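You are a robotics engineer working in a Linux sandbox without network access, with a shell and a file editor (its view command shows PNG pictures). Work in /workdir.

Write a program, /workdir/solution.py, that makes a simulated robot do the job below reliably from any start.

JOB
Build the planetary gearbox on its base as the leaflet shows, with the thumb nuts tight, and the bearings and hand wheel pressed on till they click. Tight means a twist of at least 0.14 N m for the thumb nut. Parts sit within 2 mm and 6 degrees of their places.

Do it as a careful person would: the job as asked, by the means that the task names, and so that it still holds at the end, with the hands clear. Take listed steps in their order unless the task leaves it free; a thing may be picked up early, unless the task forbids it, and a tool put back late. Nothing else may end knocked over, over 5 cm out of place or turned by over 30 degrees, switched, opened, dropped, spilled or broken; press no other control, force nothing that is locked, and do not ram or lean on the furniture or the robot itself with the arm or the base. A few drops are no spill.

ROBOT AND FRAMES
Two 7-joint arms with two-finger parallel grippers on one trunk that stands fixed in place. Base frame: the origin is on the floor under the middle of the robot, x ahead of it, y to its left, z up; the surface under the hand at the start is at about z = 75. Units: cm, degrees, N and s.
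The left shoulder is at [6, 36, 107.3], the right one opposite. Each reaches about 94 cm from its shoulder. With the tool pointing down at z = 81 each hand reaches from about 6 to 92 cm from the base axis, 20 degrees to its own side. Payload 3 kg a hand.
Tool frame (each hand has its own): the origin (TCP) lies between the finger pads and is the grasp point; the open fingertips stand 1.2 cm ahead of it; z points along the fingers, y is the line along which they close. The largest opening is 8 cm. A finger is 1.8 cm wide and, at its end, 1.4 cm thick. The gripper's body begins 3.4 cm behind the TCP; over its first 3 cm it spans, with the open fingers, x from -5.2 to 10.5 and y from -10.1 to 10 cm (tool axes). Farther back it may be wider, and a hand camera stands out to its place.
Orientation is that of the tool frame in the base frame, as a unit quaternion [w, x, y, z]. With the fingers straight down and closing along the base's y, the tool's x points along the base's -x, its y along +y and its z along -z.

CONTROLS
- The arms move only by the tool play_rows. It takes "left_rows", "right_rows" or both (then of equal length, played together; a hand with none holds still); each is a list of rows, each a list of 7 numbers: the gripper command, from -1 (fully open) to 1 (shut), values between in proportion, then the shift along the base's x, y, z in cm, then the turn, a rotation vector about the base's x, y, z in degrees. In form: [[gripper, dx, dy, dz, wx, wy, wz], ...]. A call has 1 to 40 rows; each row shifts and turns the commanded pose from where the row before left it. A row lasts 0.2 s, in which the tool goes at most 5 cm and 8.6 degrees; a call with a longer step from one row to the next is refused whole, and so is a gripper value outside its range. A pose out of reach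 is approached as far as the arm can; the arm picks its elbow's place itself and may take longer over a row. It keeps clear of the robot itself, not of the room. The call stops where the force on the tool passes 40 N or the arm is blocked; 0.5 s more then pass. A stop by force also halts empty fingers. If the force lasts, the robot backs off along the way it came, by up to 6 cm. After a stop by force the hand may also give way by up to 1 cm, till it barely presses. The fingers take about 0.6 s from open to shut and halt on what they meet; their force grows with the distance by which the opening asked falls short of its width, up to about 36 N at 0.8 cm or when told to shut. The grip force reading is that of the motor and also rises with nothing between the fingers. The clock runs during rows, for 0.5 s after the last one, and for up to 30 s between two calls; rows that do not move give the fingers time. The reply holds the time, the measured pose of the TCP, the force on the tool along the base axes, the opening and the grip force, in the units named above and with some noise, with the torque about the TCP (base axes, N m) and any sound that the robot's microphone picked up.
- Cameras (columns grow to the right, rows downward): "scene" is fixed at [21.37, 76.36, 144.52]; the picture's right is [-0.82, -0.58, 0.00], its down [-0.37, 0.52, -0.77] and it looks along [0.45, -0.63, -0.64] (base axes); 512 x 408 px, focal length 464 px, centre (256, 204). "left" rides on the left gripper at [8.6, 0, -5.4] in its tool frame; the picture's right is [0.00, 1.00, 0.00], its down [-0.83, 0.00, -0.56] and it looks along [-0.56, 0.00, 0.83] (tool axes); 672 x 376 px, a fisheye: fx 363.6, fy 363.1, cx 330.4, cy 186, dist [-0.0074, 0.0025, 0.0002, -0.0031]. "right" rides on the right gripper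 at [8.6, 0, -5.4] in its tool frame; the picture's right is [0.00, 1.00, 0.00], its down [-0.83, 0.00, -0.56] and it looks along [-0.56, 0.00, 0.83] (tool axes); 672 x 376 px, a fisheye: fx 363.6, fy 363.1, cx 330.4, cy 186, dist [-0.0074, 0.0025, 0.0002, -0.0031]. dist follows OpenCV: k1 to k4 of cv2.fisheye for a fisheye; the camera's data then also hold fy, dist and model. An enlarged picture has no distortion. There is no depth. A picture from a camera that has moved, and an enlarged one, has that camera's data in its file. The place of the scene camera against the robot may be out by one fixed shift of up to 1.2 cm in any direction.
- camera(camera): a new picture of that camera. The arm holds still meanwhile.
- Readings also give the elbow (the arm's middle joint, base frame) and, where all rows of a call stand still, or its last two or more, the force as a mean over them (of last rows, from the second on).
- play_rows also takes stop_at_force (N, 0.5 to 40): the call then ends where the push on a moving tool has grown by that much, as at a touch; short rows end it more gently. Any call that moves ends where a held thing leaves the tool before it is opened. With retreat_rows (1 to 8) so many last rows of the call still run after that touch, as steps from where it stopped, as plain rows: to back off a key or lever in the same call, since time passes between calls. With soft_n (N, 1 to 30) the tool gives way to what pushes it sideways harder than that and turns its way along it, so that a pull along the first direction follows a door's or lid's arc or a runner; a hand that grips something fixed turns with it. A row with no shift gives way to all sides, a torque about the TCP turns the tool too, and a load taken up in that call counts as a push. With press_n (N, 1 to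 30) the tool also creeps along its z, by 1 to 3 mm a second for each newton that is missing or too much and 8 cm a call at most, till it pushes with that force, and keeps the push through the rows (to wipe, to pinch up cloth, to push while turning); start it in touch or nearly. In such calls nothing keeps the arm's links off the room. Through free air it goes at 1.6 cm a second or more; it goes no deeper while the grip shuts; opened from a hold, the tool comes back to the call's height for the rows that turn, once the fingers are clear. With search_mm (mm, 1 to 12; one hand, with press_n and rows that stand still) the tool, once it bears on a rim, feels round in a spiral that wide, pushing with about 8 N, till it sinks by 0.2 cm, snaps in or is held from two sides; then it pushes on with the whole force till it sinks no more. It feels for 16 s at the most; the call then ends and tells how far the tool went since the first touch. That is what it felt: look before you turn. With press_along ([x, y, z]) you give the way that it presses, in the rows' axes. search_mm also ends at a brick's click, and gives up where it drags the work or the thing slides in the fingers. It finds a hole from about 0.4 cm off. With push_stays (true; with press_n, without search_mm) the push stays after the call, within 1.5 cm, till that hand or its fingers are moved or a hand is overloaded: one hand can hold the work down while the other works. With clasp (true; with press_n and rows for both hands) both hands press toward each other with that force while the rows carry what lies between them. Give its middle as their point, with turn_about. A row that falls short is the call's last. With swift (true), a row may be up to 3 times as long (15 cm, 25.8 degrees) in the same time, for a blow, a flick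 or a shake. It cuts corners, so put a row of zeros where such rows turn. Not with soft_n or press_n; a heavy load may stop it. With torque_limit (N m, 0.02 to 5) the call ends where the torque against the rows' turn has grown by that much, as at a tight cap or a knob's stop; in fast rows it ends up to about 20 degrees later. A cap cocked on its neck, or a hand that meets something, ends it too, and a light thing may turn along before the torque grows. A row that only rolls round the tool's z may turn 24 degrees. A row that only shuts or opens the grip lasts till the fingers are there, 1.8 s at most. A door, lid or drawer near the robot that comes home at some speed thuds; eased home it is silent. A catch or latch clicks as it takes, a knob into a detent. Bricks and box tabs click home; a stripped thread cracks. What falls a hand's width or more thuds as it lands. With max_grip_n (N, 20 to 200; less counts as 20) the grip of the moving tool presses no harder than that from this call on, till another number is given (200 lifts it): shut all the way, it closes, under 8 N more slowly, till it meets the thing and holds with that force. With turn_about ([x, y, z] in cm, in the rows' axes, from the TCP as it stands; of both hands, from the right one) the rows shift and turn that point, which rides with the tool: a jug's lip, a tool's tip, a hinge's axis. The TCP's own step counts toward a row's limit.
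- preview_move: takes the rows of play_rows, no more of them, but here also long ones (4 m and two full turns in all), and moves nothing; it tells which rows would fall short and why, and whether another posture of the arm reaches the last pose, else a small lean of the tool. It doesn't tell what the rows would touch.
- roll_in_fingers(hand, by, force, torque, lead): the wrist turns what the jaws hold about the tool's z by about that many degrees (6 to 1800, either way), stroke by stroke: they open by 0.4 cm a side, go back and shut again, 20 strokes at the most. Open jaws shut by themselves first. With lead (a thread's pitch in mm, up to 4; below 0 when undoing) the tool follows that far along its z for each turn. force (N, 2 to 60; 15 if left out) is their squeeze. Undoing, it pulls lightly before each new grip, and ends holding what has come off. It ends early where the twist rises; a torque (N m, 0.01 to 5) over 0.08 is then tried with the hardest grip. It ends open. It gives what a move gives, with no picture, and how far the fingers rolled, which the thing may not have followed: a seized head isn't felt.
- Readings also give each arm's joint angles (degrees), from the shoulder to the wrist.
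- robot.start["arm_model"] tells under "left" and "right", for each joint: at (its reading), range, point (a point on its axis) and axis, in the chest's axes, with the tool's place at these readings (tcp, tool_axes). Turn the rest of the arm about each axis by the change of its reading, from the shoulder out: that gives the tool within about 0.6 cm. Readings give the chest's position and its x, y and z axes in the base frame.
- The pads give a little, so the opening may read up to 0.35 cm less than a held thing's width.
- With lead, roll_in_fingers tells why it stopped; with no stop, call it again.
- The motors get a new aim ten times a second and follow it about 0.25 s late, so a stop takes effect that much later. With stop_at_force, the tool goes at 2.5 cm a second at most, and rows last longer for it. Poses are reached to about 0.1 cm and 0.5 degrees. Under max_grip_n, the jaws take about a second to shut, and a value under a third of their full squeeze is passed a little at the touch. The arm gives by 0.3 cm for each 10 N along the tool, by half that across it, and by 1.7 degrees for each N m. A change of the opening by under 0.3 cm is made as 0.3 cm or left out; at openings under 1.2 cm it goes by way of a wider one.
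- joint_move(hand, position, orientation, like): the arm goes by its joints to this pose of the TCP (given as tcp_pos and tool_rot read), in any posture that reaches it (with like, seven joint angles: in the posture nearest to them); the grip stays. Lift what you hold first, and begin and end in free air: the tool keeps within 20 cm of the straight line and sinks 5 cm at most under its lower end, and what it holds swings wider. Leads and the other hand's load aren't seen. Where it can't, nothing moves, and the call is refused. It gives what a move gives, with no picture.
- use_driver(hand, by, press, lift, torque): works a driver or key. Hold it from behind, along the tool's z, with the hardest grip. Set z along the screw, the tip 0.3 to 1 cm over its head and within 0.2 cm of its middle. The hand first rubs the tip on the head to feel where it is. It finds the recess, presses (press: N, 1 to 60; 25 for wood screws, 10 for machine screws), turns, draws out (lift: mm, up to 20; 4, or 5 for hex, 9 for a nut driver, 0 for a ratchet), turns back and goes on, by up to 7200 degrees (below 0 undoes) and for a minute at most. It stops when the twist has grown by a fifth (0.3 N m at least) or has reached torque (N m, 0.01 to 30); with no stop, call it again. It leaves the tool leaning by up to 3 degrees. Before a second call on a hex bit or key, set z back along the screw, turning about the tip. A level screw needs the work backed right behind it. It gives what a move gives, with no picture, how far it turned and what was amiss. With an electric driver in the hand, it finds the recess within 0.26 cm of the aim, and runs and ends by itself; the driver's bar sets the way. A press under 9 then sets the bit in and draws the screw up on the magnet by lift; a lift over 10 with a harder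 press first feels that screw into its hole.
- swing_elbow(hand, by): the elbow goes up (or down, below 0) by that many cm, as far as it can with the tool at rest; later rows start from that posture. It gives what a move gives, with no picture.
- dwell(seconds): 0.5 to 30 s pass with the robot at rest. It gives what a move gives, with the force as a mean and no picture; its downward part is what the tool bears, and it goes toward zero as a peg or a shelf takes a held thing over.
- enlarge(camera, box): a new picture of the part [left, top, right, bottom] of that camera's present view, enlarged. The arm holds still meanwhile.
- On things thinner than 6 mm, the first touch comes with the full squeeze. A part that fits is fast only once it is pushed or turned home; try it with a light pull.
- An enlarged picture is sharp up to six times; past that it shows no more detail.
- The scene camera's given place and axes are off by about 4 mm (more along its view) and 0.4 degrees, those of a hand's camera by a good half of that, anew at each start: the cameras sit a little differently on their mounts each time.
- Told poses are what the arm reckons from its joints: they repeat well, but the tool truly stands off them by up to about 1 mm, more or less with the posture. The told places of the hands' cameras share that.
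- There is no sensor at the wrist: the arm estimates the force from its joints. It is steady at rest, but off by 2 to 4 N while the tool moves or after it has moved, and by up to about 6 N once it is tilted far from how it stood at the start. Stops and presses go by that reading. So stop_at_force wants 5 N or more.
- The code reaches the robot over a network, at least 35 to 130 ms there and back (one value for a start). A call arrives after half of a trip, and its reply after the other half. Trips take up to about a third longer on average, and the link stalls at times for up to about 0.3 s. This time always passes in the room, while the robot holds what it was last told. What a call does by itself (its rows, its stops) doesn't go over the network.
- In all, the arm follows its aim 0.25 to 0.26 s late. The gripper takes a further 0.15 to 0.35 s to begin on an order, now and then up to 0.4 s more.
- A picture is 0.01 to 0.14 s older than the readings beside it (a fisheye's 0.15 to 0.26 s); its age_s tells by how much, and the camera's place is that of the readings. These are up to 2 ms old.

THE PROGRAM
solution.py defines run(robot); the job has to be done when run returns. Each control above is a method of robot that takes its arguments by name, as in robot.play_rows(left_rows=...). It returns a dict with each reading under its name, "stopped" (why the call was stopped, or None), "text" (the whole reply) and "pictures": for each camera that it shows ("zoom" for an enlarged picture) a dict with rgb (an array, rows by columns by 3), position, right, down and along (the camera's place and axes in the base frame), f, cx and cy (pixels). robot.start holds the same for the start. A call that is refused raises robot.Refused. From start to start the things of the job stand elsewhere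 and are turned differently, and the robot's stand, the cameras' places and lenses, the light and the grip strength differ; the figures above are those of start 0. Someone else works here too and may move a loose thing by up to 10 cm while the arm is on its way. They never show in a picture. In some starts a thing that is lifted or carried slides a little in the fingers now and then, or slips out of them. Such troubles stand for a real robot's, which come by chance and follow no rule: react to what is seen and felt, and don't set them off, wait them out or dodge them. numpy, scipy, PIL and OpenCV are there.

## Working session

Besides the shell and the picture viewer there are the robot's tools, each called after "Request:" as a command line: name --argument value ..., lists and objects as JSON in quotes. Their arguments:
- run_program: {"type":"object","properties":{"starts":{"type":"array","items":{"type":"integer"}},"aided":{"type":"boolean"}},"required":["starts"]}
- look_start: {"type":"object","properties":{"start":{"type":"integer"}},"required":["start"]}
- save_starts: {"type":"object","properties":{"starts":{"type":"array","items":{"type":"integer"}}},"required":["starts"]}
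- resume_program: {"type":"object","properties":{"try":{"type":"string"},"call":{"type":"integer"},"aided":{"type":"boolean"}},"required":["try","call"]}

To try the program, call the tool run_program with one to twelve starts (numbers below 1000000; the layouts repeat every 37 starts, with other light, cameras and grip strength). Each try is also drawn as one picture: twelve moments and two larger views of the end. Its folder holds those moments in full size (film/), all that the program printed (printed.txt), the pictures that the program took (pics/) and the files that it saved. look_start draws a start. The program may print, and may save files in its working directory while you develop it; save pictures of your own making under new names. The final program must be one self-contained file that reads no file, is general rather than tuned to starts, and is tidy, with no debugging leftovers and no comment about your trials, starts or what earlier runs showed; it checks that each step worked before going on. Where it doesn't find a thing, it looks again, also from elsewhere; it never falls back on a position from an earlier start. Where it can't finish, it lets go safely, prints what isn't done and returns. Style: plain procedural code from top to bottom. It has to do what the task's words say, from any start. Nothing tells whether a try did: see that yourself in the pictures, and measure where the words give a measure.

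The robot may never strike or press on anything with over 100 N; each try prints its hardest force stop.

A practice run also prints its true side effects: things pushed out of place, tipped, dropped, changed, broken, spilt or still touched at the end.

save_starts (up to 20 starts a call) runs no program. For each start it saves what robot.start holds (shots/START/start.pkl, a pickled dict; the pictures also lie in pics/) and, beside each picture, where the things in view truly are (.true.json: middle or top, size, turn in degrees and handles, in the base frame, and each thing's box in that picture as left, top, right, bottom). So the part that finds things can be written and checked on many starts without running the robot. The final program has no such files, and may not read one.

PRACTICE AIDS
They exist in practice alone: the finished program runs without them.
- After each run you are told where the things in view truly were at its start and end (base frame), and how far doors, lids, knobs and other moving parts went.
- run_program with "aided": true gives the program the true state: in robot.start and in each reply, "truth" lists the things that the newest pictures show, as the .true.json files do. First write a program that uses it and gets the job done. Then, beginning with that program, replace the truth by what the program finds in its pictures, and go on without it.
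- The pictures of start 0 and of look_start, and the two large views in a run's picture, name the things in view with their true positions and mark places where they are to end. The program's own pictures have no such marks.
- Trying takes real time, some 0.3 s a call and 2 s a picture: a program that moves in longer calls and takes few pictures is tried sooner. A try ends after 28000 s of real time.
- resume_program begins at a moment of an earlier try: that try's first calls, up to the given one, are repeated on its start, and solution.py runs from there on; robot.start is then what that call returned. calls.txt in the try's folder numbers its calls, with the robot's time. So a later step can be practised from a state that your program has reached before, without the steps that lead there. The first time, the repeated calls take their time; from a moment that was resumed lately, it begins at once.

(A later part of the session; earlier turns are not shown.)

```bash
cd /workdir && cat src/h_build.py
```

```text
# The leaflet's steps. Per step: the part; the height of its underside on the base where it first meets what guides it,
# where it is let go, and where it is home; and the twist (degrees) that helps it in.
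STEPS = [("bearing", 1.9, 1.58, 1.37, 0), ("output carrier", 2.3, 1.46, 1.43, 3),
         *[("planet", 4.45, 3.36, 3.33, 3)] * 3, ("ring gear", 8.9, 3.36, 3.35, 0.5), ("sun gear", 4.57, 3.36, 3.34, 6),
         ("upper carrier", 5.65, 4.62, 4.6, 6), ("spacer ring", 8.9, 4.56, 4.55, 0.5),
         *[("planet", 6.72, 5.64, 5.61, 3)] * 3, ("ring gear", 8.9, 5.66, 5.67, 0.5), ("input gear", 6.85, 5.64, 5.6, 6),
         ("cover", 9.75, 6.86, 6.86, 0.5), ("bearing", 9.75, 7.56, 7.36, 0),
         *[("thumb nut", 8.9, 8.48, 7.87, 0)] * 3, ("hand wheel", 9.75, 8.7, 8.5, 0)]
TURNING = ("output carrier", "upper carrier", "planet", "sun gear", "input gear")
FASTENED = ("bearing", "thumb nut", "hand wheel")
PITCH, STROKE, NUT_GAP = 0.1, 240, 2.9


def last_of(job, *kinds):
    return [part for part in job.stack if part["kind"] in kinds][-1]


def seat_of(job, number):
    """Where the middle of the underside of that step's part is when it is home."""
    kind, _, _, height, _ = STEPS[number]
    place = job.base["p"]
    if kind == "thumb nut":
        place = place + toward(yaw_of(job.base) + 120 * number, STUD_RING)
    if kind == "planet":
        carrier = last_of(job, "output carrier", "upper carrier")
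        place = carrier["p"] + toward(yaw_of(carrier) + 120 * number, PIN_RING)
    return np.array([*place[:2], job.base["p"][2] + height])


def goal_of(job):
    """The pose in which to let go of the next part, from how the base and the gears on it stand."""
    kind, _, height, home, _ = STEPS[len(job.stack)]
    first_stud, place = yaw_of(job.base), seat_of(job, len(job.stack)) + (height - home) * UP
    if kind == "output carrier":
        return thing(kind, place, first_stud + 5)
    if kind == "upper carrier":
        # Of the four ways onto the sun's square, those with the pins near the studs leave room to grip the planets.
        square = yaw_of(last_of(job, "sun gear"))
        return thing(kind, place, square) | dict(turns=[a for a in (0, 90, 180, 270) if abs(wrap(square + a - first_stud, 120)) < 32])
    if kind == "planet":
        # A planet rolls in the ring: it turns back by twice the carrier's angle.
        carrier = last_of(job, "output carrier", "upper carrier")
        return thing(kind, place, first_stud - 2 * (yaw_of(carrier) - first_stud))
    if kind in ("sun gear", "input gear"):
        planets = [part for part in job.stack if part["kind"] == "planet"][-3:]
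        phases = [2 * bearing_of(planet["p"] - place) - yaw_of(planet) for planet in planets]
        return thing(kind, place, np.degrees(np.angle(np.exp(9j * np.radians(phases)).sum())) / 9) | dict(turns=range(0, 360, 40))
    return thing(kind, place, first_stud) | dict(centred=kind == "thumb nut")


def look_at_base(job, hand):
    """Measures the base from where the hand is, and gives the picture."""
    top = job.stack[-1]["p"][2] + 1 if job.stack else job.base["p"][2] + 2
    view = look(job, hand, np.array([*job.base["p"][:2], top]), 5.2)
    base = fit([view], job.base, job.stack + view["carried"], rise=0.1, reach=0.3)
    if base["score"] < 0.6:
        base = max(base, find_base(job, view, 2, range(-27, 28, 3)), key=score_of)
    if base["score"] < 0.45:
        job.stale = job.base_lost = True
        raise Setback("the base is not where it was")
    shift_base(job, base)
    return view


def follow_carrier(job, view):
    """Planets hide their carrier's pins, so they have to tell whether it has turned."""
    carrier, axis = last_of(job, "output carrier", "upper carrier"), job.base["p"]
    planets = [part for part in job.stack if part["kind"] == "planet" and part["p"][2] > carrier["p"][2]]
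    for planet in planets:
        shifts = [(turn(angle) - np.eye(3)) @ (planet["p"] - axis) for angle in (0, 7, -7, 14, -14, 21, -21)]
        seen = best_fit(view, planet, neighbours(job, planet) + view["carried"], shifts, slide=0.1, rise=0.02)
        angle = wrap(bearing_of(seen["p"] - axis) - yaw_of(carrier), 120)
        if convincing(seen):
            planet.update(seen)
            carrier["R"] = turn(angle * (abs(angle) > 4)) @ carrier["R"]


def look_at_stack(job, hand):
    """Measures the base, and the parts on top that are free to turn."""
    view = look_at_base(job, hand)
    if any(part["kind"] == "planet" for part in job.stack[-2:]):
        follow_carrier(job, view)
    for part in job.stack[-5:]:
        if part["kind"] in TURNING:
            seen = fit([view], part, neighbours(job, part) + view["carried"], slide=0.1, rise=0.02)
            if convincing(seen):
                part.update(seen)
    return view


def viewing_yaw(job, yaw):
    """The nearest yaw at which no stud stands between the camera and the gears."""
    from_gap = wrap(yaw - yaw_of(job.base), 120)
    return yaw - from_gap + np.clip(from_gap, -25, 25)


def base_spot(job, hand):
    """The nearest place for the base at which the hand reaches all its studs and it is clear of other things."""
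    things = np.vstack([job.clutter, *map(surface_of, job.trays + job.loose)])
    spots = [job.base["p"] + toward(angle, length) for angle in range(120, 241, 10) for length in np.arange(0, 12, 0.5)]
    return min(spots, key=lambda spot: np.linalg.norm(spot - job.base["p"]) + 5 * max(distance_from(job, hand, spot) - 75.2, 0)
               + 8 * max(job.front + 7 - spot[0], 0) + max(8.6 - np.linalg.norm((things - spot)[:, :2], axis=1).min(), 0) ** 2)


def hover(job, hand, side=0):
    """Brings the empty hand to where it sees the gearbox."""
    yaw = viewing_yaw(job, outward_yaw(job, hand, job.base["p"]) + side)
    call_on(job, hand)
    travel(job, hand, job.base["p"] + 13.5 * UP + toward(yaw, -1), yaw)
    if job.now[hand + "_gripper_width"] < 4.5:
        set_jaws(job, hand, 5)


def draw_base_in(job):
    """Pulls the base by a stud to where a hand reaches straight down on all of it."""
    hand = hands_for(job, job.base["p"], 200)[0]
    arm = job.arms[hand]
    goal = base_spot(job, hand)
    if np.linalg.norm(goal - job.base["p"]) < 1:
        return
    hover(job, hand)
    look_at_base(job, hand)
    way = goal - job.base["p"]
    angle = bearing_of(way) + wrap(yaw_of(job.base) - bearing_of(way), 120)
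    stud = job.base["p"] + toward(angle, STUD_RING)
    tips = min(max([5.6] + [part["p"][2] + height_of(part) + 0.2 - stud[2] for part in job.stack]), 8.4)
    set_jaws(job, hand, 3)
    travel(job, hand, stud + 12 * UP, wrap(angle - 180))
    if not glide(job, hand, stud + (tips + TIP) * UP, pace=0.5, stop_at_force=9) or set_jaws(job, hand, 0) < 0.2:
        set_jaws(job, hand, 3)
        raise Setback("the fingers did not close on a stud")
    start, job.stale = arm.p, True
    glide(job, hand, start + way, pace=0.5, stop_at_force=20)
    shift_base(job, job.base | dict(p=job.base["p"] + (arm.p - start) * [1, 1, 0]))
    set_jaws(job, hand, 3)
    hover(job, hand)
    look_at_base(job, hand)


def line_up(job, hand):
    """Brings the held part to rest right over what guides it. Gives its goal as last measured."""
    _, entry, height, _, _ = STEPS[len(job.stack)]
    place, yaw = hold_pose(job, hand, goal_of(job))
    level = safe_height(job, hand)
    travel(job, hand, [*place[:2], level], viewing_yaw(job, yaw), job.arms[hand].grip.lean, level)
    look_at_stack(job, hand)
    measure_held(job, hand)
    if not aim_at(job, hand, goal_of(job)):
        raise Setback("there is no room for the fingers on the gearbox")
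    carry_to(job, hand, goal_of(job), miss(job, hand, goal_of(job))[2])
    carry_to(job, hand, goal_of(job), entry - height + 0.6, pace=0.8, stop_at_force=12)
    rest(job, hand)
    look_at_base(job, hand)
    measure_held(job, hand)
    goal = goal_of(job)
    for _ in range(3):
        free = all(carry_to(job, hand, goal, entry - height + gap, pace=pace, stop_at_force=12) for gap, pace in ((0.35, 0.4), (0.2, 0.08)))
        rest(job, hand)
        if not free or np.linalg.norm(miss(job, hand, goal)[:2]) < 0.03:
            break
    return goal


def wiggle(job, hand, radius, twist):
    """A small circle of the tool, with a twist to and fro."""
    phase = np.linspace(0, 4 * np.pi, 25)
    swell = np.minimum(1, np.minimum(phase, phase[::-1]) / 1.5)[:, None]
    path = swell * np.column_stack([radius * np.cos(phase), radius * np.sin(phase), np.zeros((25, 3)), twist * np.sin(1.5 * phase)])
    if play(job, hand, np.diff(path, axis=0))["stopped"]:
        rest(job, hand)


def insert(job, hand, goal):
    """Lowers the held part to its goal, and works it in where it sticks."""
    for radius in (0.08, 0.14, 0.2, None):
        carry_to(job, hand, goal, pace=0.08 if miss(job, hand, goal)[2] < 2 else 0.16, stop_at_force=14)
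        if miss(job, hand, goal)[2] > 0.15:
            measure_held(job, hand)
        short = miss(job, hand, goal)[2]
        if short < 0.15:
            return
        if radius:
            carry_to(job, hand, goal, max(short - 0.3, 0), pace=0.15)
            wiggle(job, hand, radius, STEPS[len(job.stack)][4])
    raise Setback(f"the {goal['kind']} did not go in")


def measure_seat(job, hand):
    """The newest part as it shows at or over its place; `high` is how far above home it is."""
    part = job.stack[-1]
    view, others = look_at_stack(job, hand), neighbours(job, part)
    seat = seat_of(job, len(job.stack) - 1)
    shifts = [*np.outer((0, 0.3, 0.6, 0.9, 1.2), UP), *0.1 * NEARBY[1:]]
    seen = best_fit(view, thing(part["kind"], seat, yaw_of(part)), others, shifts, slide=0.04, rise=0.3, tilt=1)
    return seen | dict(high=seen["p"][2] - seat[2])


def settle(job, seen):
    """Notes that the newest part is home."""
    place = [*seen["p"][:2], seat_of(job, len(job.stack) - 1)[2]]
    job.stack[-1].update(thing(seen["kind"], place, yaw_of(seen)), home=True)
    job.clicked = False


def press_home(job, hand, part):
    """Pushes the part straight down with the fingertips till it clicks."""
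    arm = job.arms[hand]
    # Shut fingers bear on the first bearing's near side and on the wheel; the input shaft needs a gap between them.
    opening, offset = (0, 0.65) if len(job.stack) == 1 else (1.3 * (part["kind"] == "bearing"), 0)
    outward = outward_yaw(job, hand, part["p"])
    yaw = outward + wrap(yaw_of(job.base) + 180 - outward, 120)
    place = np.array([*job.base["p"][:2], part["p"][2] + height_of(part) + TIP]) - toward(yaw, offset)
    set_jaws(job, hand, opening)
    travel(job, hand, place + 0.5 * UP, yaw, 0, max(arm.p[2], 86))
    start, side = force_on(job, hand), np.zeros(2)
    for depth in (0.7, 0.4, *[0.2] * 12):
        reply = play(job, hand, [[*side / 2, -depth / 2, 0, 0, 0]] * 2 + [[0] * 6] * 2)
        if reply["stopped"] or job.clicked:
            break
        side = (force_on(job, hand) - start)[:2] * 0.015
    rest(job, hand)
    glide(job, hand, [*arm.p[:2], max(86.0, place[2] + 2)], pace=1.5)
    if not job.clicked:
        raise Setback(f"the {part['kind']} did not click")


def twist_after(job, hand, by):
    """Turns clockwise, and gives the twist (N m) that is read against it."""
    spin(job, hand, -by)
    return job.now[hand + "_moment"][2]


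def grip_nut(job, hand, firmly):
    """A firm grip also bears down on the nut, so that the base does not turn along."""
    if set_jaws(job, hand, 0 if firmly else 1.75) < 1.85:
        set_jaws(job, hand, NUT_GAP)
        raise Setback("the fingers did not close on the thumb nut")
    if firmly:
        glide(job, hand, job.arms[hand].p - 0.5 * UP)


def free_nut(job, hand, place, yaw):
    """Opens the fingers and brings them back for the next stroke."""
    set_jaws(job, hand, NUT_GAP)
    if job.arms[hand].p[2] < place[2] - 0.1:
        glide(job, hand, place)
    spin(job, hand, yaw - job.arms[hand].yaw)


def twist_borne(job, hand, place, yaw):
    """The twist at which the fingers slip on the nut: the mean reading over small turns, less that of open fingers."""
    idle = np.mean([twist_after(job, hand, 6) for _ in range(5)])
    grip_nut(job, hand, True)
    loaded = np.mean([twist_after(job, hand, by) for by in (10, 5, 5, 5, 5)])
    free_nut(job, hand, place, yaw)
    return loaded - idle


def tighten(job, hand, nut):
    """Runs the nut most of the way down, then turns it on bit by bit till it twice bears the twist of a tight one."""
    arm, seat = job.arms[hand], seat_of(job, len(job.stack) - 1)
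    place, yaw = seat + (0.8 + TIP) * UP, outward_yaw(job, hand, seat) + YAW_RANGE[hand][1] - 10
    set_jaws(job, hand, NUT_GAP)
    travel(job, hand, place + 2 * UP, yaw, 0, arm.p[2])
    if not glide(job, hand, place, pace=0.3, stop_at_force=9):
        raise Setback("the fingers met something beside the thumb nut")
    idle = [twist_after(job, hand, 3) for _ in range(4)]
    for _ in range(int((min(nut["p"][2] - seat[2], 0.6) - 0.1) / PITCH * 360 / STROKE)):
        grip_nut(job, hand, False)
        idle.append(twist_after(job, hand, STROKE))
        free_nut(job, hand, place, yaw)
    for _ in range(8):
        grip_nut(job, hand, True)
        risen = any(twist_after(job, hand, STROKE / 6) > np.mean(idle) + 0.14 for _ in range(6))
        free_nut(job, hand, place, yaw)
        if risen and all(twist_borne(job, hand, place, yaw) > 0.15 for _ in range(2)):
            rest(job, hand)
            return glide(job, hand, [*arm.p[:2], CRUISE], pace=1.0)
    raise Setback("the thumb nut did not get tight")


def place_next(job):
    """Fetches the next part and puts it on."""
    hand = fetch(job, goal_of(job))
    arm, goal = job.arms[hand], line_up(job, hand)
    insert(job, hand, goal)
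    if goal["kind"] == "thumb nut":
        carry_to(job, hand, goal, -0.15, pace=0.08)
        spin(job, hand, -60)
        rest(job, hand)
    job.stack.append(let_go(job, hand) | dict(home=False))
    if goal["kind"] not in FASTENED:
        travel(job, hand, arm.p, viewing_yaw(job, arm.yaw), arm.lean, arm.p[2])
        seen = measure_seat(job, hand)
        if convincing(seen) and seen["high"] < 0.2:
            settle(job, seen)


def inspect(job, hand):
    """The newest part at its best, seen from as many sides as it takes."""
    sightings = []
    for side in (0, -90, 90):
        hover(job, hand, side)
        sightings.append(measure_seat(job, hand))
        if convincing(sightings[-1]):
            break
    return max(sightings, key=score_of)


def bring_home(job):
    """Makes the newest part fast. One that does not sit at its place counts as loose again."""
    hand, part = hands_for(job, job.base["p"], 200)[0], job.stack[-1]
    seen = inspect(job, hand)
    if seen["score"] < 0.5 or seen["high"] > (0.85 if part["kind"] in FASTENED else 0.2):
        job.stack.pop()
        job.stale = seen["score"] < 0.5
        job.loose += [] if job.stale else [seen]
        raise Setback(f"the {part['kind']} does not sit at its place")
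    part.update(seen)
    if part["kind"] == "thumb nut":
        tighten(job, hand, part)
    elif part["kind"] in FASTENED:
        press_home(job, hand, part)
    if part["kind"] in FASTENED:
        seen = inspect(job, hand)
        if part["kind"] == "thumb nut" and convincing(seen) and seen["high"] > 0.2:
            raise Setback("the thumb nut is not down on the cover")
    settle(job, seen)
    job.base_near = distance_from(job, hand, job.base["p"]) < 76.5


def next_move(job):
    """Does the next thing that the job needs."""
    uncalibrated = [hand for hand in ("right", "left") if not job.arms[hand].calibrated]
    if job.dropped:
        # What has left the fingers may have fallen into its place.
        job.dropped = job.stale = False
        job.stack.append(goal_of(job) | dict(home=False))
    elif job.stale:
        survey(job)
    elif uncalibrated:
        calibrate(job, uncalibrated[0])
        job.stale = len(uncalibrated) == 1
    elif not job.base_near and holder(job):
        put_away(job, holder(job))
    elif not job.base_near:
        draw_base_in(job)
        job.base_near = True
    elif job.stack and not job.stack[-1]["home"]:
        bring_home(job)
    else:
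        place_next(job)


def back_off(job):
    """Lifts the hands straight out of the work."""
    for hand, arm in job.arms.items():
        rest(job, hand)
        if arm.p[2] < CRUISE:
            glide(job, hand, within_reach(job, hand, np.array([*arm.p[:2], CRUISE]), arm.yaw, arm.lean), pace=1.0)


def steps_done(job):
    return sum(part["home"] for part in job.stack)


def attempt(job, action, *arguments):
    """Tells whether the action went through without a setback."""
    try:
        action(job, *arguments)
        return True
    except (Setback, job.robot.Refused) as reason:
        print("Setback:", reason)
        return False


def build(job):
    setbacks = [0] * (len(STEPS) + 1)
    while steps_done(job) < len(STEPS) and max(setbacks) < 10:
        if not attempt(job, next_move):
            setbacks[steps_done(job)] += 1
            job.stale |= setbacks[steps_done(job)] % 3 == 0 and not holder(job)
            attempt(job, back_off)
    if holder(job):
        attempt(job, put_away, holder(job))
    for hand in SIDES:
        attempt(job, park, hand)
    missing = [step[0] for step in STEPS[steps_done(job):]]
    print("Not fitted: " + ", ".join(missing) if missing else "The gearbox is built.")


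def run(robot):
    build(new_job(robot))
```

```bash
cd /workdir && cat tools/dbg.py tools/mk.sh tools/sum.sh tools/rs.sh tools/go.py tools/drop.py tools/ed.py; echo ------; cat tools/mock.py; ls runs | tail -30; df -h /workdir | tail -1
```

```text
import pickle,base64,zlib,time as _time,sys as _sys
_J=[None]; _last={}; _t0=_time.time(); STOP_AFTER=[99]
_print=print; _log=open('log.txt','w')
def print(*a,**k):
    _print(*a,**k,file=_log,flush=True)
    if a and str(a[0]).startswith(('Setback','Not fitted','The gearbox')): _print(*a)
def show(view,parts,others=(),label=''):
    im=(255*(view['rgb'][:,:,::-1]/255)**0.75).astype(np.uint8).copy()
    for k,part in enumerate(parts):
        e=visible_edges(view,part,backdrop(view,[*others,*parts[:k],*parts[k+1:]]))
        for p,t in zip(e['pixel'],e['tag']):
            cv2.circle(im,tuple((p*8).round().astype(int)),8,[(0,0,255),(255,0,255),(255,255,0),(0,255,0)][t[2]],-1,cv2.LINE_AA,3)
    cv2.putText(im,label,(4,660),0,0.6,(0,255,255),2)
    name=f'dbg_{_J[0].robot.n:04d}'; cv2.imwrite(name+'.jpg',im,[1,85]); return name
def pp(part):
    return f"{part['kind']} {part['p'].round(2)} yaw {yaw_of(part):.1f} tilt {np.degrees(part['R'][:2,2]).round(1)} s {part.get('score',0):.2f}"
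def st(job,tag,h):
    r=job.now; a=job.arms[h]; p,R=tool_pose(job,h)
    print(f"    [{job.robot.n}] {tag}: p {p} err {(p-a.p).round(2)} F {r[h+'_wrist_force']} M {r[h+'_moment']} w {r[h+'_gripper_width']} t {r['time_s']}")
def rel(job,part):
    q=(part['p']-job.base['p'])@job.base['R']
    return f"{part['kind']} r {np.hypot(*q[:2]):.3f} a {bearing_of(q):.1f} h {q[2]:.3f} yaw {wrap(yaw_of(part)-yaw_of(job.base),SYMMETRY.get(part['kind'],1)):.1f} tilt {np.degrees(np.linalg.norm(part['R'][:2,2])):.1f} s {part.get('score',0):.2f}"
class Counter:
    def __init__(s,robot,n=0): s._r=robot; s.n=n; s.start=robot.start; s.Refused=robot.Refused
    def __getattr__(s,name):
        f=getattr(s._r,name)
        def g(**k):
            r=f(**k)
            s.n+=1
            extra=[l for l in r.get('text','').split('\n') if l and not l.startswith(('left_','right_','chest','time_s','left joints','right joints','stopped in','stops so far'))]
            if name!='enlarge' and (extra or r.get('stopped')): print(f'    [{s.n}] >>',str(r.get('stopped'))[:130],'|',' / '.join(extra)[:300])
            return r
        return g
def state_of(job): return {k:v for k,v in vars(job).items() if k not in('robot','now')}
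def checkpoint(job,name):
    open(f'cp_{job.robot.n:04d}.txt','w').write(base64.b64encode(zlib.compress(pickle.dumps((job.robot.n,state_of(job))))).decode())
    print('=== call',job.robot.n,name,'t',job.now['time_s'],'real %.0f'%(_time.time()-_t0),'cpu %.0f'%_time.process_time())
def restore(robot,text):
    n,d=pickle.loads(zlib.decompress(base64.b64decode(text)))
    job=SimpleNamespace(robot=Counter(robot,n),now=dict(robot.start),**dict(base_lost=False,dropped=False,clicked=False)|d); _J[0]=job
    return job
def after(name):
    def deco(post):
        if name not in globals(): return
        f=globals()[name]
        def g(*a,**k):
            r=f(*a,**k); post(r,*a,**k); return r
        globals()[name]=g
    return deco
def before(name):
    def deco(pre):
        if name not in globals(): return
        f=globals()[name]
        def g(*a,**k):
            pre(*a,**k); return f(*a,**k)
        globals()[name]=g
    return deco
@after('new_job')
def _(job,robot): job.robot=Counter(robot); _J[0]=job
@after('take_picture')
def _(view,job,hand,*a):
    _last['view']=view
    d={k:v for k,v in state_of(job).items() if k not in('bare','clutter')}
    pickle.dump((view|dict(rgb=cv2.imencode('.jpg',view['rgb'],[1,96,cv2.IMWRITE_JPEG_SAMPLING_FACTOR,cv2.IMWRITE_JPEG_SAMPLING_FACTOR_444])[1],gradients={}),d,{k:v for k,v in job.now.items() if k!='pictures'}),open(f'view_{job.robot.n:04d}.pkl','wb'))
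@after('take_stock')
def _(r,job,views):
    print('stock',r,'front',job.front,[pp(t) for t in job.trays],pp(job.base) if job.base else None)
    print('   ','; '.join(f"{p['kind'][:3]} {p['p'][0]:.1f},{p['p'][1]:.1f},{p['p'][2]:.1f} {p['score']:.2f}" for p in job.loose))
@after('calibrate')
def _(r,job,hand): print('mount',hand,job.arms[hand].mount.round(3))
@before('measure_part')
def _(job,hand,part,*a): _last['part']=dict(part)
@after('measure_part')
def _(r,job,hand,part,*a): print('  located',pp(part),(part['p']-_last['part']['p']).round(2),'%.0f'%wrap(yaw_of(part)-yaw_of(_last['part'])),show(_last['view'],[part],neighbours(job,part)))
@before('measure_held')
def _(job,hand,*a,**k): _last['held']=held_part(job,hand)
@after('measure_held')
def _(r,job,hand,*a,**k):
    h=_last['held']; R=tool_pose(job,hand)[1]; r=held_part(job,hand); d=(r['p']-h['p'])@R
    print('  held',pp(r),'moved',d.round(2),Rotation.from_matrix(R.T@r['R']@h['R'].T@R).as_rotvec(degrees=True).round(1),'w',job.now[hand+'_gripper_width'],show(_last['view'],[r]),'SLID'*int(np.linalg.norm(d)>0.2))
def gg(grip): return ' '.join(f'{k}={np.round(v,2).tolist()}' for k,v in vars(grip).items())
@before('pick_up')
def _(job,hand,part,goal,grip): print('pick',hand,pp(part),'->',goal['p'].round(1),gg(grip))
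@after('pick_up')
def _(r,job,hand,*a): print('  grip',gg(job.arms[hand].grip))
@before('look_at_base')
def _(job,hand,*a,**k): _last['base']=dict(job.base)
@after('look_at_base')
def _(view,job,hand,*a,**k):
    d=job.base['p']-_last['base']['p']
    print('  base',pp(job.base),d.round(2),show(view,[job.base,*job.stack[-5:],*view['carried']],job.stack[:-5]),'BASEMOVED'*int(np.linalg.norm(d)>0.2))
@after('look_at_stack')
def _(view,job,hand,*a,**k):
    t=[p for p in job.stack[-5:] if p['kind'] in TURNING]
    if t: print('     ',' | '.join(rel(job,p)[:3]+rel(job,p)[len(p['kind']):].replace(' tilt',' t') for p in t))
@after('line_up')
def _(goal,job,hand): print('  approach',miss(job,hand,goal).round(3),'F',force_on(job,hand))
@after('wiggle')
def _(r,job,hand,*a): st(job,'wiggled',hand)
@after('insert')
def _(r,job,hand,goal,*a): print('  inserted',miss(job,hand,goal).round(3),'F',force_on(job,hand))
@after('measure_seat')
def _(r,job,hand): print('  SEAT',rel(job,r),'high %.2f'%r['high'])
@after('set_down')
def _(r,job,*a): print('  set down',pp(job.loose[-1]))
@after('twist_borne')
def _(r,job,hand,*a): print('  twist %.2f'%r)
@after('twist_after')
def _(r,job,hand,by): print(' %d:%.2f'%(by,r),end='')
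@after('grip_nut')
def _(r,job,hand,f):
    if f: print(' [G %.0f Fz %.1f z %.2f]'%(job.now[hand+'_grip_force'],force_on(job,hand)[2],tool_pose(job,hand)[0][2]),end='')
@before('free_nut')
def _(job,hand,*a):
    if job.arms[hand].jaws>0.9: print(' [Fz %.1f z %.2f w %.2f]'%(force_on(job,hand)[2],tool_pose(job,hand)[0][2],job.now[hand+'_gripper_width']))
@after('spin')
def _(r,job,hand,by,**k):
    if by<-300: st(job,'spun %d to %.0f G %.0f'%(by,job.arms[hand].yaw,job.now[hand+'_grip_force']),hand)

@before('next_move')
def _(job):
    checkpoint(job,'STEP %d %s'%(steps_done(job),STEPS[steps_done(job)][0]))
@before('back_off')
def _(job):
    checkpoint(job,'BACKOFF'); _last['n']=_last.get('n',0)+1
    if _last['n']>STOP_AFTER[0]: raise SystemExit('stop')
@after('play')
def _(r,job,hand,*a,**k):
    if r['stopped'] or _sys._getframe(2).f_code.co_name in('press_home',): st(job,'play',hand)
#!/bin/bash
cd /workdir; cat src/[a-z]_*.py tools/dbg.py "$@" > solution.py; python3 -m py_compile solution.py
#!/bin/bash
# sum.sh RUN : incidents of each start
for d in /workdir/runs/$1_start*; do echo "--- $(basename $d) $(tail -1 $d/log.txt | cut -c1-100)"; grep -n -E "Setback|SLID|BASEMOVED|  twist|crack|thud" $d/log.txt | sed -E 's/tilt \[[^]]*\]//; s/  +/ /g' | awk '/twist/{t=t" "$NF; next} /BASEMOVED/{match($0,/s [0-9.]+ \[[^]]*\]/); split(substr($0,RSTART,RLENGTH),q,/[][ ]+/); if (q[3]^2+q[4]^2<0.12) next} {print substr($0,1,135)} END{print "   twists" t}' | head -${2:-14}; done
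#!/bin/bash
# rs.sh CHECKPOINT_FILE EXTRA.py : build a resuming program
cd /workdir; echo "STATE='$(cat $1)'" > tmp/state.py; shift; tools/mk.sh tmp/state.py "$@"
def run(robot):
    STOP_AFTER[0]=2
    build(restore(robot,STATE))
def run(robot):
    job=new_job(robot); rng=np.random.default_rng(int(abs(robot.start['left_tcp_pos'][0])*100))
    while job.stale or not all(a.calibrated for a in job.arms.values()): attempt(job,next_move)
    todo=list(job.loose)
    todo.sort(key=lambda p:p['p'][1])
    def drop(job,part):
        hand=hands_for(job,part['p'],200)[0]
        goal=thing(part['kind'],part['p'],yaw_of(part))
        grip=find_grip(job,hand,part,goal,LARGE_LEANS)
        if not grip: raise Setback('no grip')
        pick_up(job,hand,part,goal,grip)
        a=job.arms[hand]
        spots=[s for s in free_spots(job,part,(hand,hand))]
        spot=spots[0]
        d=toward(rng.uniform(90,270),3.0)
        travel(job,hand,[*(spot['p']-2*d)[:2],CRUISE],a.yaw,a.lean)
        rows=[[1,*d,0,0,0]]+[[-1,*d,0,0,0]]*3
        a.held=None; a.jaws=-1.0
        r=note(job,job.robot.play_rows(**{hand+'_rows':rows})); rest(job,hand)
        job.loose.append(spot)
        print('dropped',part['kind'],spot['p'].round(1))
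    for part in todo:
        if not attempt(job,drop,part): attempt(job,back_off)
    for k,v in enumerate(wide_views(job,SURVEY_ROUNDS[0])+wide_views(job,SURVEY_ROUNDS[1])): cv2.imwrite(f'wide{k}.png',v['rgb'][:,:,::-1])
def sub(f,a,b):
    f='/workdir/src/'+f if '/' not in f else f
    s=open(f).read(); assert s.count(a)==1,(f,a,s.count(a)); open(f,'w').write(s.replace(a,b))
------
import sys,pickle,time,glob
for f in sorted(glob.glob('/workdir/src/[a-z]_*.py')): exec(open(f).read())
class Refused(Exception): pass
class Mock:
    Refused=Refused
    def __init__(s):
        s.start=pickle.load(open('/workdir/shots/0/start.pkl','rb')); s.st={k:v for k,v in s.start.items() if k!='pictures'}; s.st['text']=''; s.st['stopped']=None; s.n=0; s.rows=0
    def dwell(s,seconds): s.n+=1; return dict(s.st)
    def play_rows(s,**k):
        s.n+=1
        h='left' if 'left_rows' in k else 'right'; rows=k[h+'_rows']; assert 1<=len(rows)<=40; s.rows+=len(rows)
        p=np.array(s.st[h+'_tcp_pos']); w,x,y,z=s.st[h+'_tool_rot']; R=Rotation.from_quat([x,y,z,w]); s.st['text']=''
        for r in rows:
            r=np.array(r); assert np.linalg.norm(r[1:4])<=5 and -1<=r[0]<=1,r
            assert np.linalg.norm(r[4:])<=8.6 or (np.linalg.norm(r[1:6])==0 and abs(r[6])<=24 and abs(R.as_matrix()[2,2])>0.999),r
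            p=p+r[1:4]; R=Rotation.from_rotvec(r[4:],degrees=True)*R; A=R.as_matrix()
            sr=spare_reach(J,h,p+TIP*A[:,2],A)
            if sr<-0.1: print('      REACH',h,p.round(1),round(sr,1),sys._getframe(3).f_code.co_name)
        x,y,z,w=R.as_quat(); s.st[h+'_tcp_pos']=list(p); s.st[h+'_tool_rot']=[w,x,y,z]
        width=(1-r[0])*4; tip=p+TIP*A[:,2]
        for part in J.loose+J.stack[-1:]:
            if np.linalg.norm((part['p']-tip)[:2])<1.2 and tip[2]<part['p'][2]+height_of(part)-0.1: width=max(width,GRIPS[part['kind']][0]-0.1)
        if J.arms[h].held: width=GRIPS[J.arms[h].held['kind']][0]-0.1
        if sys._getframe(3).f_code.co_name=='draw_base_in': width=max(width,0.5)
        if sys._getframe(2).f_code.co_name=='press_home': s.st['text']='heard: snap'
        s.st[h+'_gripper_width']=width; s.st[h+'_moment']=[0,0,0.3*(r[0]>0.9)]
        return dict(s.st)
def look(*a): return dict(carried=[])
def fit(views,part,*a,**k): return part|dict(score=0.9)
def search(view,part,*a,**k): return part|dict(score=0.9)
def calibrate(job,hand): job.arms[hand].calibrated=True
def survey(job):
    if not job.base:
        front,trays,parts,bare,cl=pickle.load(open(f'/workdir/tmp/det{N}.pkl','rb'))
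        vars(job).update(trays=trays,bare=bare,clutter=cl,front=front,base=[p for p in parts if p['kind']=='base'][0],loose=[p for p in parts if p['kind']!='base'])
    job.stale=False
_pu=pick_up
def pick_up(job,hand,part,goal,grip):
    if V: print('   ',hand,part['kind'],part['p'].round(1),'->',goal['p'].round(1),{k:np.round(v,2).tolist() for k,v in vars(grip).items()})
    _pu(job,hand,part,goal,grip)
V='-v' in sys.argv
for N in [int(a) for a in sys.argv[1:] if a!='-v']:
    t=time.time(); r=Mock(); J=new_job(r); build(J); print(N,'calls',r.n,'rows',r.rows,'%.0f s'%(time.time()-t))
023_start8
024_start6
025_start6
026_start0
026_start10
026_start13
026_start14
026_start15
026_start16
026_start17
026_start18
026_start19
026_start4
026_start6
026_start9
027_start15
027_start17
027_start9
028_start38
028_start39
028_start40
028_start42
028_start43
028_start44
028_start45
028_start47
028_start48
028_start49
028_start53
028_start56
/dev/vda        252G  7.3G   74G   9% /
```

```bash
cd /workdir && cat tools/vb.py; cat tmp/t3.py; ls runs/028_start40 | head -20; tail -60 runs/028_start40/log.txt
```

```text
# offline bench helpers
import pickle,re,glob,sys,os
_src=''.join(open(f).read() for f in sorted(glob.glob('/workdir/src/[a-z]_*.py')))
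exec(_src)
def load(run,n):
    view,d,now=pickle.load(open(f'/workdir/runs/{run}/view_{n:04d}.pkl','rb'))
    view['rgb']=cv2.imdecode(view['rgb'],1)
    job=SimpleNamespace(now=now,robot=None,**d); job.clutter=np.zeros((0,3))
    return view,job
def calls(run,word):
    return [(int(re.search(r'dbg_(\d+)',l).group(1)),l.strip()) for l in open(f'/workdir/runs/{run}/log.txt') if l.startswith('  '+word) and 'dbg_' in l]
def overlay(view,parts,others=(),label='',size=420):
    im=(255*(view['rgb'][:,:,::-1]/255)**0.75).astype(np.uint8).copy()
    for k,part in enumerate(parts):
        e=visible_edges(view,part,backdrop(view,[*others,*parts[:k],*parts[k+1:]]))
        for p,t in zip(e['pixel'],e['tag']):
            cv2.circle(im,tuple((p*8).round().astype(int)),12,[(0,0,255),(255,0,255),(255,255,0),(0,255,0)][t[2]],-1,cv2.LINE_AA,3)
    im=cv2.resize(im,(size,size),interpolation=cv2.INTER_AREA)
    cv2.putText(im,label,(4,14),0,0.45,(0,255,255),1); return im
def sheet(ims,cols,out='/workdir/tmp/s.png'):
    while len(ims)%cols: ims.append(np.zeros_like(ims[0]))
    cv2.imwrite(out,np.vstack([np.hstack(ims[i:i+cols]) for i in range(0,len(ims),cols)]))
exec(open('/workdir/tools/vb.py').read())
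import time
ims=[]
for run,ns in (('028_start40',(387,409,431,496,518,539)),('028_start42',(436,457,478,499,520,542))):
    for n in ns:
        view,job=load(run,n); part=[p for p in job.loose if p['kind']=='upper carrier'][0]; others=neighbours(job,part)
        t=time.time(); lv=match(view,part,others,0.9); t1=time.time()-t
        s=match_askew(view,lv,others)
        print(run,n,'level %.2f'%lv['score'],lv['p'].round(2),'askew %.2f'%s['score'],middle_of(s).round(2),np.degrees(s['R'][:2,2]).round(1),'%.0f'%yaw_of(s),'%.1f %.1f s'%(t1,time.time()-t))
        ims.append(overlay(view,[s],others,f'{n} {s["score"]:.2f}',size=260))
sheet(ims,6)
calls.txt
cp_0000.txt
cp_0016.txt
cp_0025.txt
cp_0036.txt
cp_0050.txt
cp_0089.txt
cp_0110.txt
cp_0144.txt
cp_0179.txt
cp_0220.txt
cp_0255.txt
cp_0296.txt
cp_0334.txt
cp_0351.txt
cp_0354.txt
cp_0364.txt
cp_0366.txt
cp_0382.txt
cp_0387.txt
  SEAT upper carrier r 0.015 a -114.0 h 4.358 yaw -25.8 tilt 0.2 s 0.16 high -0.24
Setback: the upper carrier does not sit at its place
=== call 364 BACKOFF t 592.7 real 1304 cpu 171
=== call 366 STEP 7 upper carrier t 596.7 real 1307 cpu 171
stock True front 54.5 ['tray [ 66.75 -16.5   75.  ] yaw 0.0 tilt [0. 0.] s 0.00', 'tray [66.75 37.   75.  ] yaw -3.0 tilt [ 0. -0.] s 0.00'] base [72.36 11.57 74.95] yaw -98.5 tilt [0. 0.] s 0.85
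    cov 72.0,-27.6,75.4 0.93; pla 60.9,-3.0,75.4 0.91; pla 60.8,-7.5,75.4 0.91; han 60.9,-30.0,75.4 0.90; thu 61.5,50.8,75.4 0.88; rin 70.0,-16.8,75.4 0.88; bea 64.9,-36.3,75.0 0.88; pla 57.9,-19.8,75.4 0.86; thu 61.2,46.3,75.4 0.85; thu 60.9,-25.5,75.4 0.67; inp 61.1,-19.8,75.4 0.63; spa 70.3,47.3,75.4 0.56; upp 63.0,-18.0,75.4 0.35
=== call 382 STEP 7 upper carrier t 617.0 real 1418 cpu 203
pick left upper carrier [ 62.97 -18.01  75.4 ] yaw 140.6 tilt [ 0. -0.] s 0.35 -> [72.4 11.6 79.6] turn=230 offset=-0.3 height=0.4 lean=0 cost=0.14 take_yaw=10.63 put_yaw=17.01 rooms=[0.7, 0.45]
Setback: the upper carrier is not where it was
=== call 387 BACKOFF t 655.7 real 1450 cpu 206
=== call 390 STEP 7 upper carrier t 659.8 real 1452 cpu 206
stock True front 54.75 ['tray [ 66.75 -16.5   75.  ] yaw 0.0 tilt [0. 0.] s 0.00', 'tray [66.75 37.   75.  ] yaw -3.0 tilt [ 0. -0.] s 0.00'] base [72.36 11.57 74.95] yaw -98.5 tilt [0. 0.] s 0.85
    cov 72.0,-27.6,75.4 0.93; pla 60.9,-7.5,75.4 0.93; pla 60.9,-3.0,75.4 0.92; han 60.9,-30.0,75.4 0.89; thu 61.4,50.8,75.4 0.89; bea 64.9,-36.3,75.0 0.88; rin 70.0,-16.7,75.4 0.88; pla 57.9,-19.8,75.4 0.87; thu 61.2,46.3,75.4 0.85; thu 60.9,-25.5,75.4 0.66; inp 61.1,-19.8,75.4 0.64; spa 70.3,47.3,75.4 0.56; upp 63.0,-17.9,75.4 0.32
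=== call 404 STEP 7 upper carrier t 678.5 real 1552 cpu 236
pick left upper carrier [ 62.96 -17.95  75.4 ] yaw -65.5 tilt [-0.  0.] s 0.32 -> [72.4 11.6 79.6] turn=80 offset=0.3 height=0.4 lean=0 cost=0.14 take_yaw=14.54 put_yaw=-42.99 rooms=[0.53, 0.47]
Setback: the upper carrier is not where it was
=== call 409 BACKOFF t 717.3 real 1578 cpu 238
=== call 412 STEP 7 upper carrier t 721.2 real 1581 cpu 238
stock True front 54.75 ['tray [ 66.75 -16.5   75.  ] yaw 0.0 tilt [0. 0.] s 0.00', 'tray [66.75 37.   75.  ] yaw -3.0 tilt [ 0. -0.] s 0.00'] base [72.36 11.57 74.95] yaw -98.5 tilt [0. 0.] s 0.85
    cov 72.0,-27.6,75.4 0.93; pla 60.9,-7.5,75.4 0.93; bea 64.9,-36.3,75.0 0.92; pla 60.9,-3.0,75.4 0.92; han 60.9,-30.0,75.4 0.90; thu 61.5,50.8,75.4 0.89; rin 70.0,-16.8,75.4 0.88; pla 57.9,-19.8,75.4 0.86; thu 61.2,46.3,75.4 0.84; thu 60.9,-25.5,75.4 0.65; inp 61.1,-19.8,75.4 0.61; spa 70.3,47.3,75.4 0.57; upp 63.0,-17.9,75.4 0.35
=== call 426 STEP 7 upper carrier t 740.0 real 1640 cpu 264
pick left upper carrier [ 63.01 -17.93  75.4 ] yaw 172.0 tilt [-0.  0.] s 0.35 -> [72.4 11.6 79.6] turn=230 offset=-0.3 height=0.4 lean=0 cost=0.14 take_yaw=41.99 put_yaw=17.01 rooms=[0.7, 0.45]
Setback: the upper carrier is not where it was
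=== call 431 BACKOFF t 776.0 real 1665 cpu 266
=== call 434 STEP 7 upper carrier t 779.7 real 1668 cpu 266
stock True front 54.75 ['tray [ 66.75 -16.5   75.  ] yaw 0.0 tilt [0. 0.] s 0.00', 'tray [66.75 37.   75.  ] yaw -3.0 tilt [ 0. -0.] s 0.00'] base [72.36 11.57 74.95] yaw -98.5 tilt [0. 0.] s 0.85
    cov 72.0,-27.6,75.4 0.93; pla 60.9,-3.0,75.4 0.93; han 60.9,-30.0,75.4 0.92; pla 60.9,-7.5,75.4 0.90; thu 61.5,50.8,75.4 0.89; pla 57.9,-19.8,75.4 0.88; rin 70.0,-16.7,75.4 0.88; bea 64.9,-36.3,75.0 0.87; thu 61.2,46.3,75.4 0.85; thu 60.9,-25.5,75.4 0.67; inp 61.1,-19.8,75.4 0.60; spa 70.3,47.3,75.4 0.56; upp 63.0,-18.0,75.4 0.35
=== call 448 STEP 7 upper carrier t 798.4 real 1728 cpu 291
pick left upper carrier [ 62.97 -17.95  75.4 ] yaw -65.7 tilt [-0.  0.] s 0.35 -> [72.4 11.6 79.6] turn=80 offset=0.3 height=0.4 lean=0 cost=0.14 take_yaw=14.28 put_yaw=-42.99 rooms=[0.49, 0.47]
Setback: the upper carrier is not where it was
=== call 453 BACKOFF t 832.9 real 1751 cpu 292
=== call 456 STEP 7 upper carrier t 836.6 real 1754 cpu 292
stock True front 54.75 ['tray [ 66.75 -16.5   75.  ] yaw 0.0 tilt [0. 0.] s 0.00', 'tray [66.75 37.   75.  ] yaw -3.0 tilt [ 0. -0.] s 0.00'] base [72.36 11.57 74.95] yaw -98.5 tilt [0. 0.] s 0.85
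    bea 64.9,-36.3,75.0 0.94; cov 72.0,-27.6,75.4 0.93; pla 60.8,-3.0,75.4 0.92; pla 60.8,-7.5,75.4 0.92; thu 61.5,50.8,75.4 0.90; rin 70.0,-16.8,75.4 0.89; han 60.9,-30.0,75.4 0.86; pla 57.9,-19.8,75.4 0.85; thu 61.2,46.3,75.4 0.84; inp 61.1,-19.8,75.4 0.63; thu 60.9,-25.5,75.4 0.60; spa 70.3,47.3,75.4 0.57; upp 63.0,-18.0,75.4 0.33
=== call 470 STEP 7 upper carrier t 855.5 real 1824 cpu 318
pick left upper carrier [ 62.96 -17.99  75.4 ] yaw -99.0 tilt [0. 0.] s 0.33 -> [72.4 11.6 79.6] turn=140 offset=-0.3 height=0.4 lean=0 cost=0.14 take_yaw=41.01 put_yaw=17.01 rooms=[0.8, 0.45]
Setback: the upper carrier is not where it was
=== call 475 BACKOFF t 891.2 real 1848 cpu 320
=== call 477 STEP 7 upper carrier t 894.1 real 1849 cpu 320
stock True front 54.5 ['tray [ 66.75 -16.5   75.  ] yaw 0.0 tilt [0. 0.] s 0.00', 'tray [66.75 37.   75.  ] yaw -3.0 tilt [ 0. -0.] s 0.00'] base [72.36 11.57 74.95] yaw -98.5 tilt [0. 0.] s 0.85
    cov 72.0,-27.6,75.4 0.93; pla 60.9,-7.5,75.4 0.92; pla 60.9,-3.0,75.4 0.91; thu 61.5,50.8,75.4 0.89; rin 70.0,-16.7,75.4 0.89; bea 64.9,-36.3,75.0 0.89; han 60.9,-30.0,75.4 0.88; pla 57.9,-19.8,75.4 0.85; thu 61.2,46.3,75.4 0.85; thu 60.9,-25.5,75.4 0.65; inp 61.1,-19.8,75.4 0.63; spa 70.3,47.3,75.4 0.57; upp 63.0,-18.0,75.4 0.34
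=== call 491 STEP 7 upper carrier t 913.1 real 1908 cpu 347
pick left upper carrier [ 63.   -17.98  75.4 ] yaw 142.2 tilt [0. 0.] s 0.34 -> [72.4 11.6 79.6] turn=230 offset=-0.3 height=0.4 lean=0 cost=0.14 take_yaw=12.17 put_yaw=17.01 rooms=[0.79, 0.45]
Setback: the upper carrier is not where it was
=== call 496 BACKOFF t 949.8 real 1934 cpu 349
=== call 499 STEP 7 upper carrier t 953.8 real 1936 cpu 349
stock True front 54.5 ['tray [ 66.75 -16.5   75.  ] yaw 0.0 tilt [0. 0.] s 0.00', 'tray [66.75 37.25 75.  ] yaw -3.0 tilt [ 0. -0.] s 0.00'] base [72.36 11.57 74.95] yaw -98.5 tilt [0. 0.] s 0.85
    cov 72.0,-27.6,75.4 0.93; pla 60.9,-3.0,75.4 0.92; bea 64.9,-36.3,75.0 0.92; pla 60.9,-7.5,75.4 0.91; thu 61.4,50.8,75.4 0.89; rin 70.0,-16.8,75.4 0.89; han 60.9,-30.0,75.4 0.88; pla 57.9,-19.8,75.4 0.88; thu 61.2,46.3,75.4 0.84; inp 61.1,-19.8,75.4 0.66; thu 60.9,-25.5,75.4 0.65; spa 70.3,47.3,75.4 0.57; upp 63.0,-17.9,75.4 0.38
=== call 513 STEP 7 upper carrier t 972.9 real 2004 cpu 380
pick left upper carrier [ 63.   -17.94  75.4 ] yaw 172.5 tilt [-0.  0.] s 0.38 -> [72.4 11.6 79.6] turn=230 offset=-0.3 height=0.4 lean=0 cost=0.14 take_yaw=42.54 put_yaw=17.01 rooms=[0.68, 0.45]
Setback: the upper carrier is not where it was
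=== call 518 BACKOFF t 1011.6 real 2033 cpu 382
=== call 520 STEP 7 upper carrier t 1014.9 real 2036 cpu 382
stock True front 54.5 ['tray [ 66.75 -16.5   75.  ] yaw 0.0 tilt [0. 0.] s 0.00', 'tray [66.75 37.   75.  ] yaw -3.0 tilt [ 0. -0.] s 0.00'] base [72.36 11.57 74.95] yaw -98.5 tilt [0. 0.] s 0.85
    cov 72.0,-27.6,75.4 0.94; pla 60.9,-7.5,75.4 0.92; pla 60.9,-3.0,75.4 0.91; bea 64.9,-36.3,75.0 0.91; han 60.9,-30.0,75.4 0.90; thu 61.4,50.8,75.4 0.89; rin 70.0,-16.7,75.4 0.88; pla 57.9,-19.8,75.4 0.88; thu 61.2,46.3,75.4 0.84; thu 60.9,-25.5,75.4 0.64; inp 61.1,-19.8,75.4 0.63; spa 70.3,47.3,75.4 0.57; upp 63.0,-18.0,75.4 0.34
=== call 534 STEP 7 upper carrier t 1033.8 real 2097 cpu 413
pick left upper carrier [ 62.98 -17.99  75.4 ] yaw -99.7 tilt [-0.  0.] s 0.34 -> [72.4 11.6 79.6] turn=140 offset=-0.3 height=0.4 lean=0 cost=0.14 take_yaw=40.27 put_yaw=17.01 rooms=[0.86, 0.45]
Setback: the upper carrier is not where it was
=== call 539 BACKOFF t 1072.5 real 2127 cpu 416
Not fitted: upper carrier, spacer ring, planet, planet, planet, ring gear, input gear, cover, bearing, thumb nut, thumb nut, thumb nut, hand wheel
```

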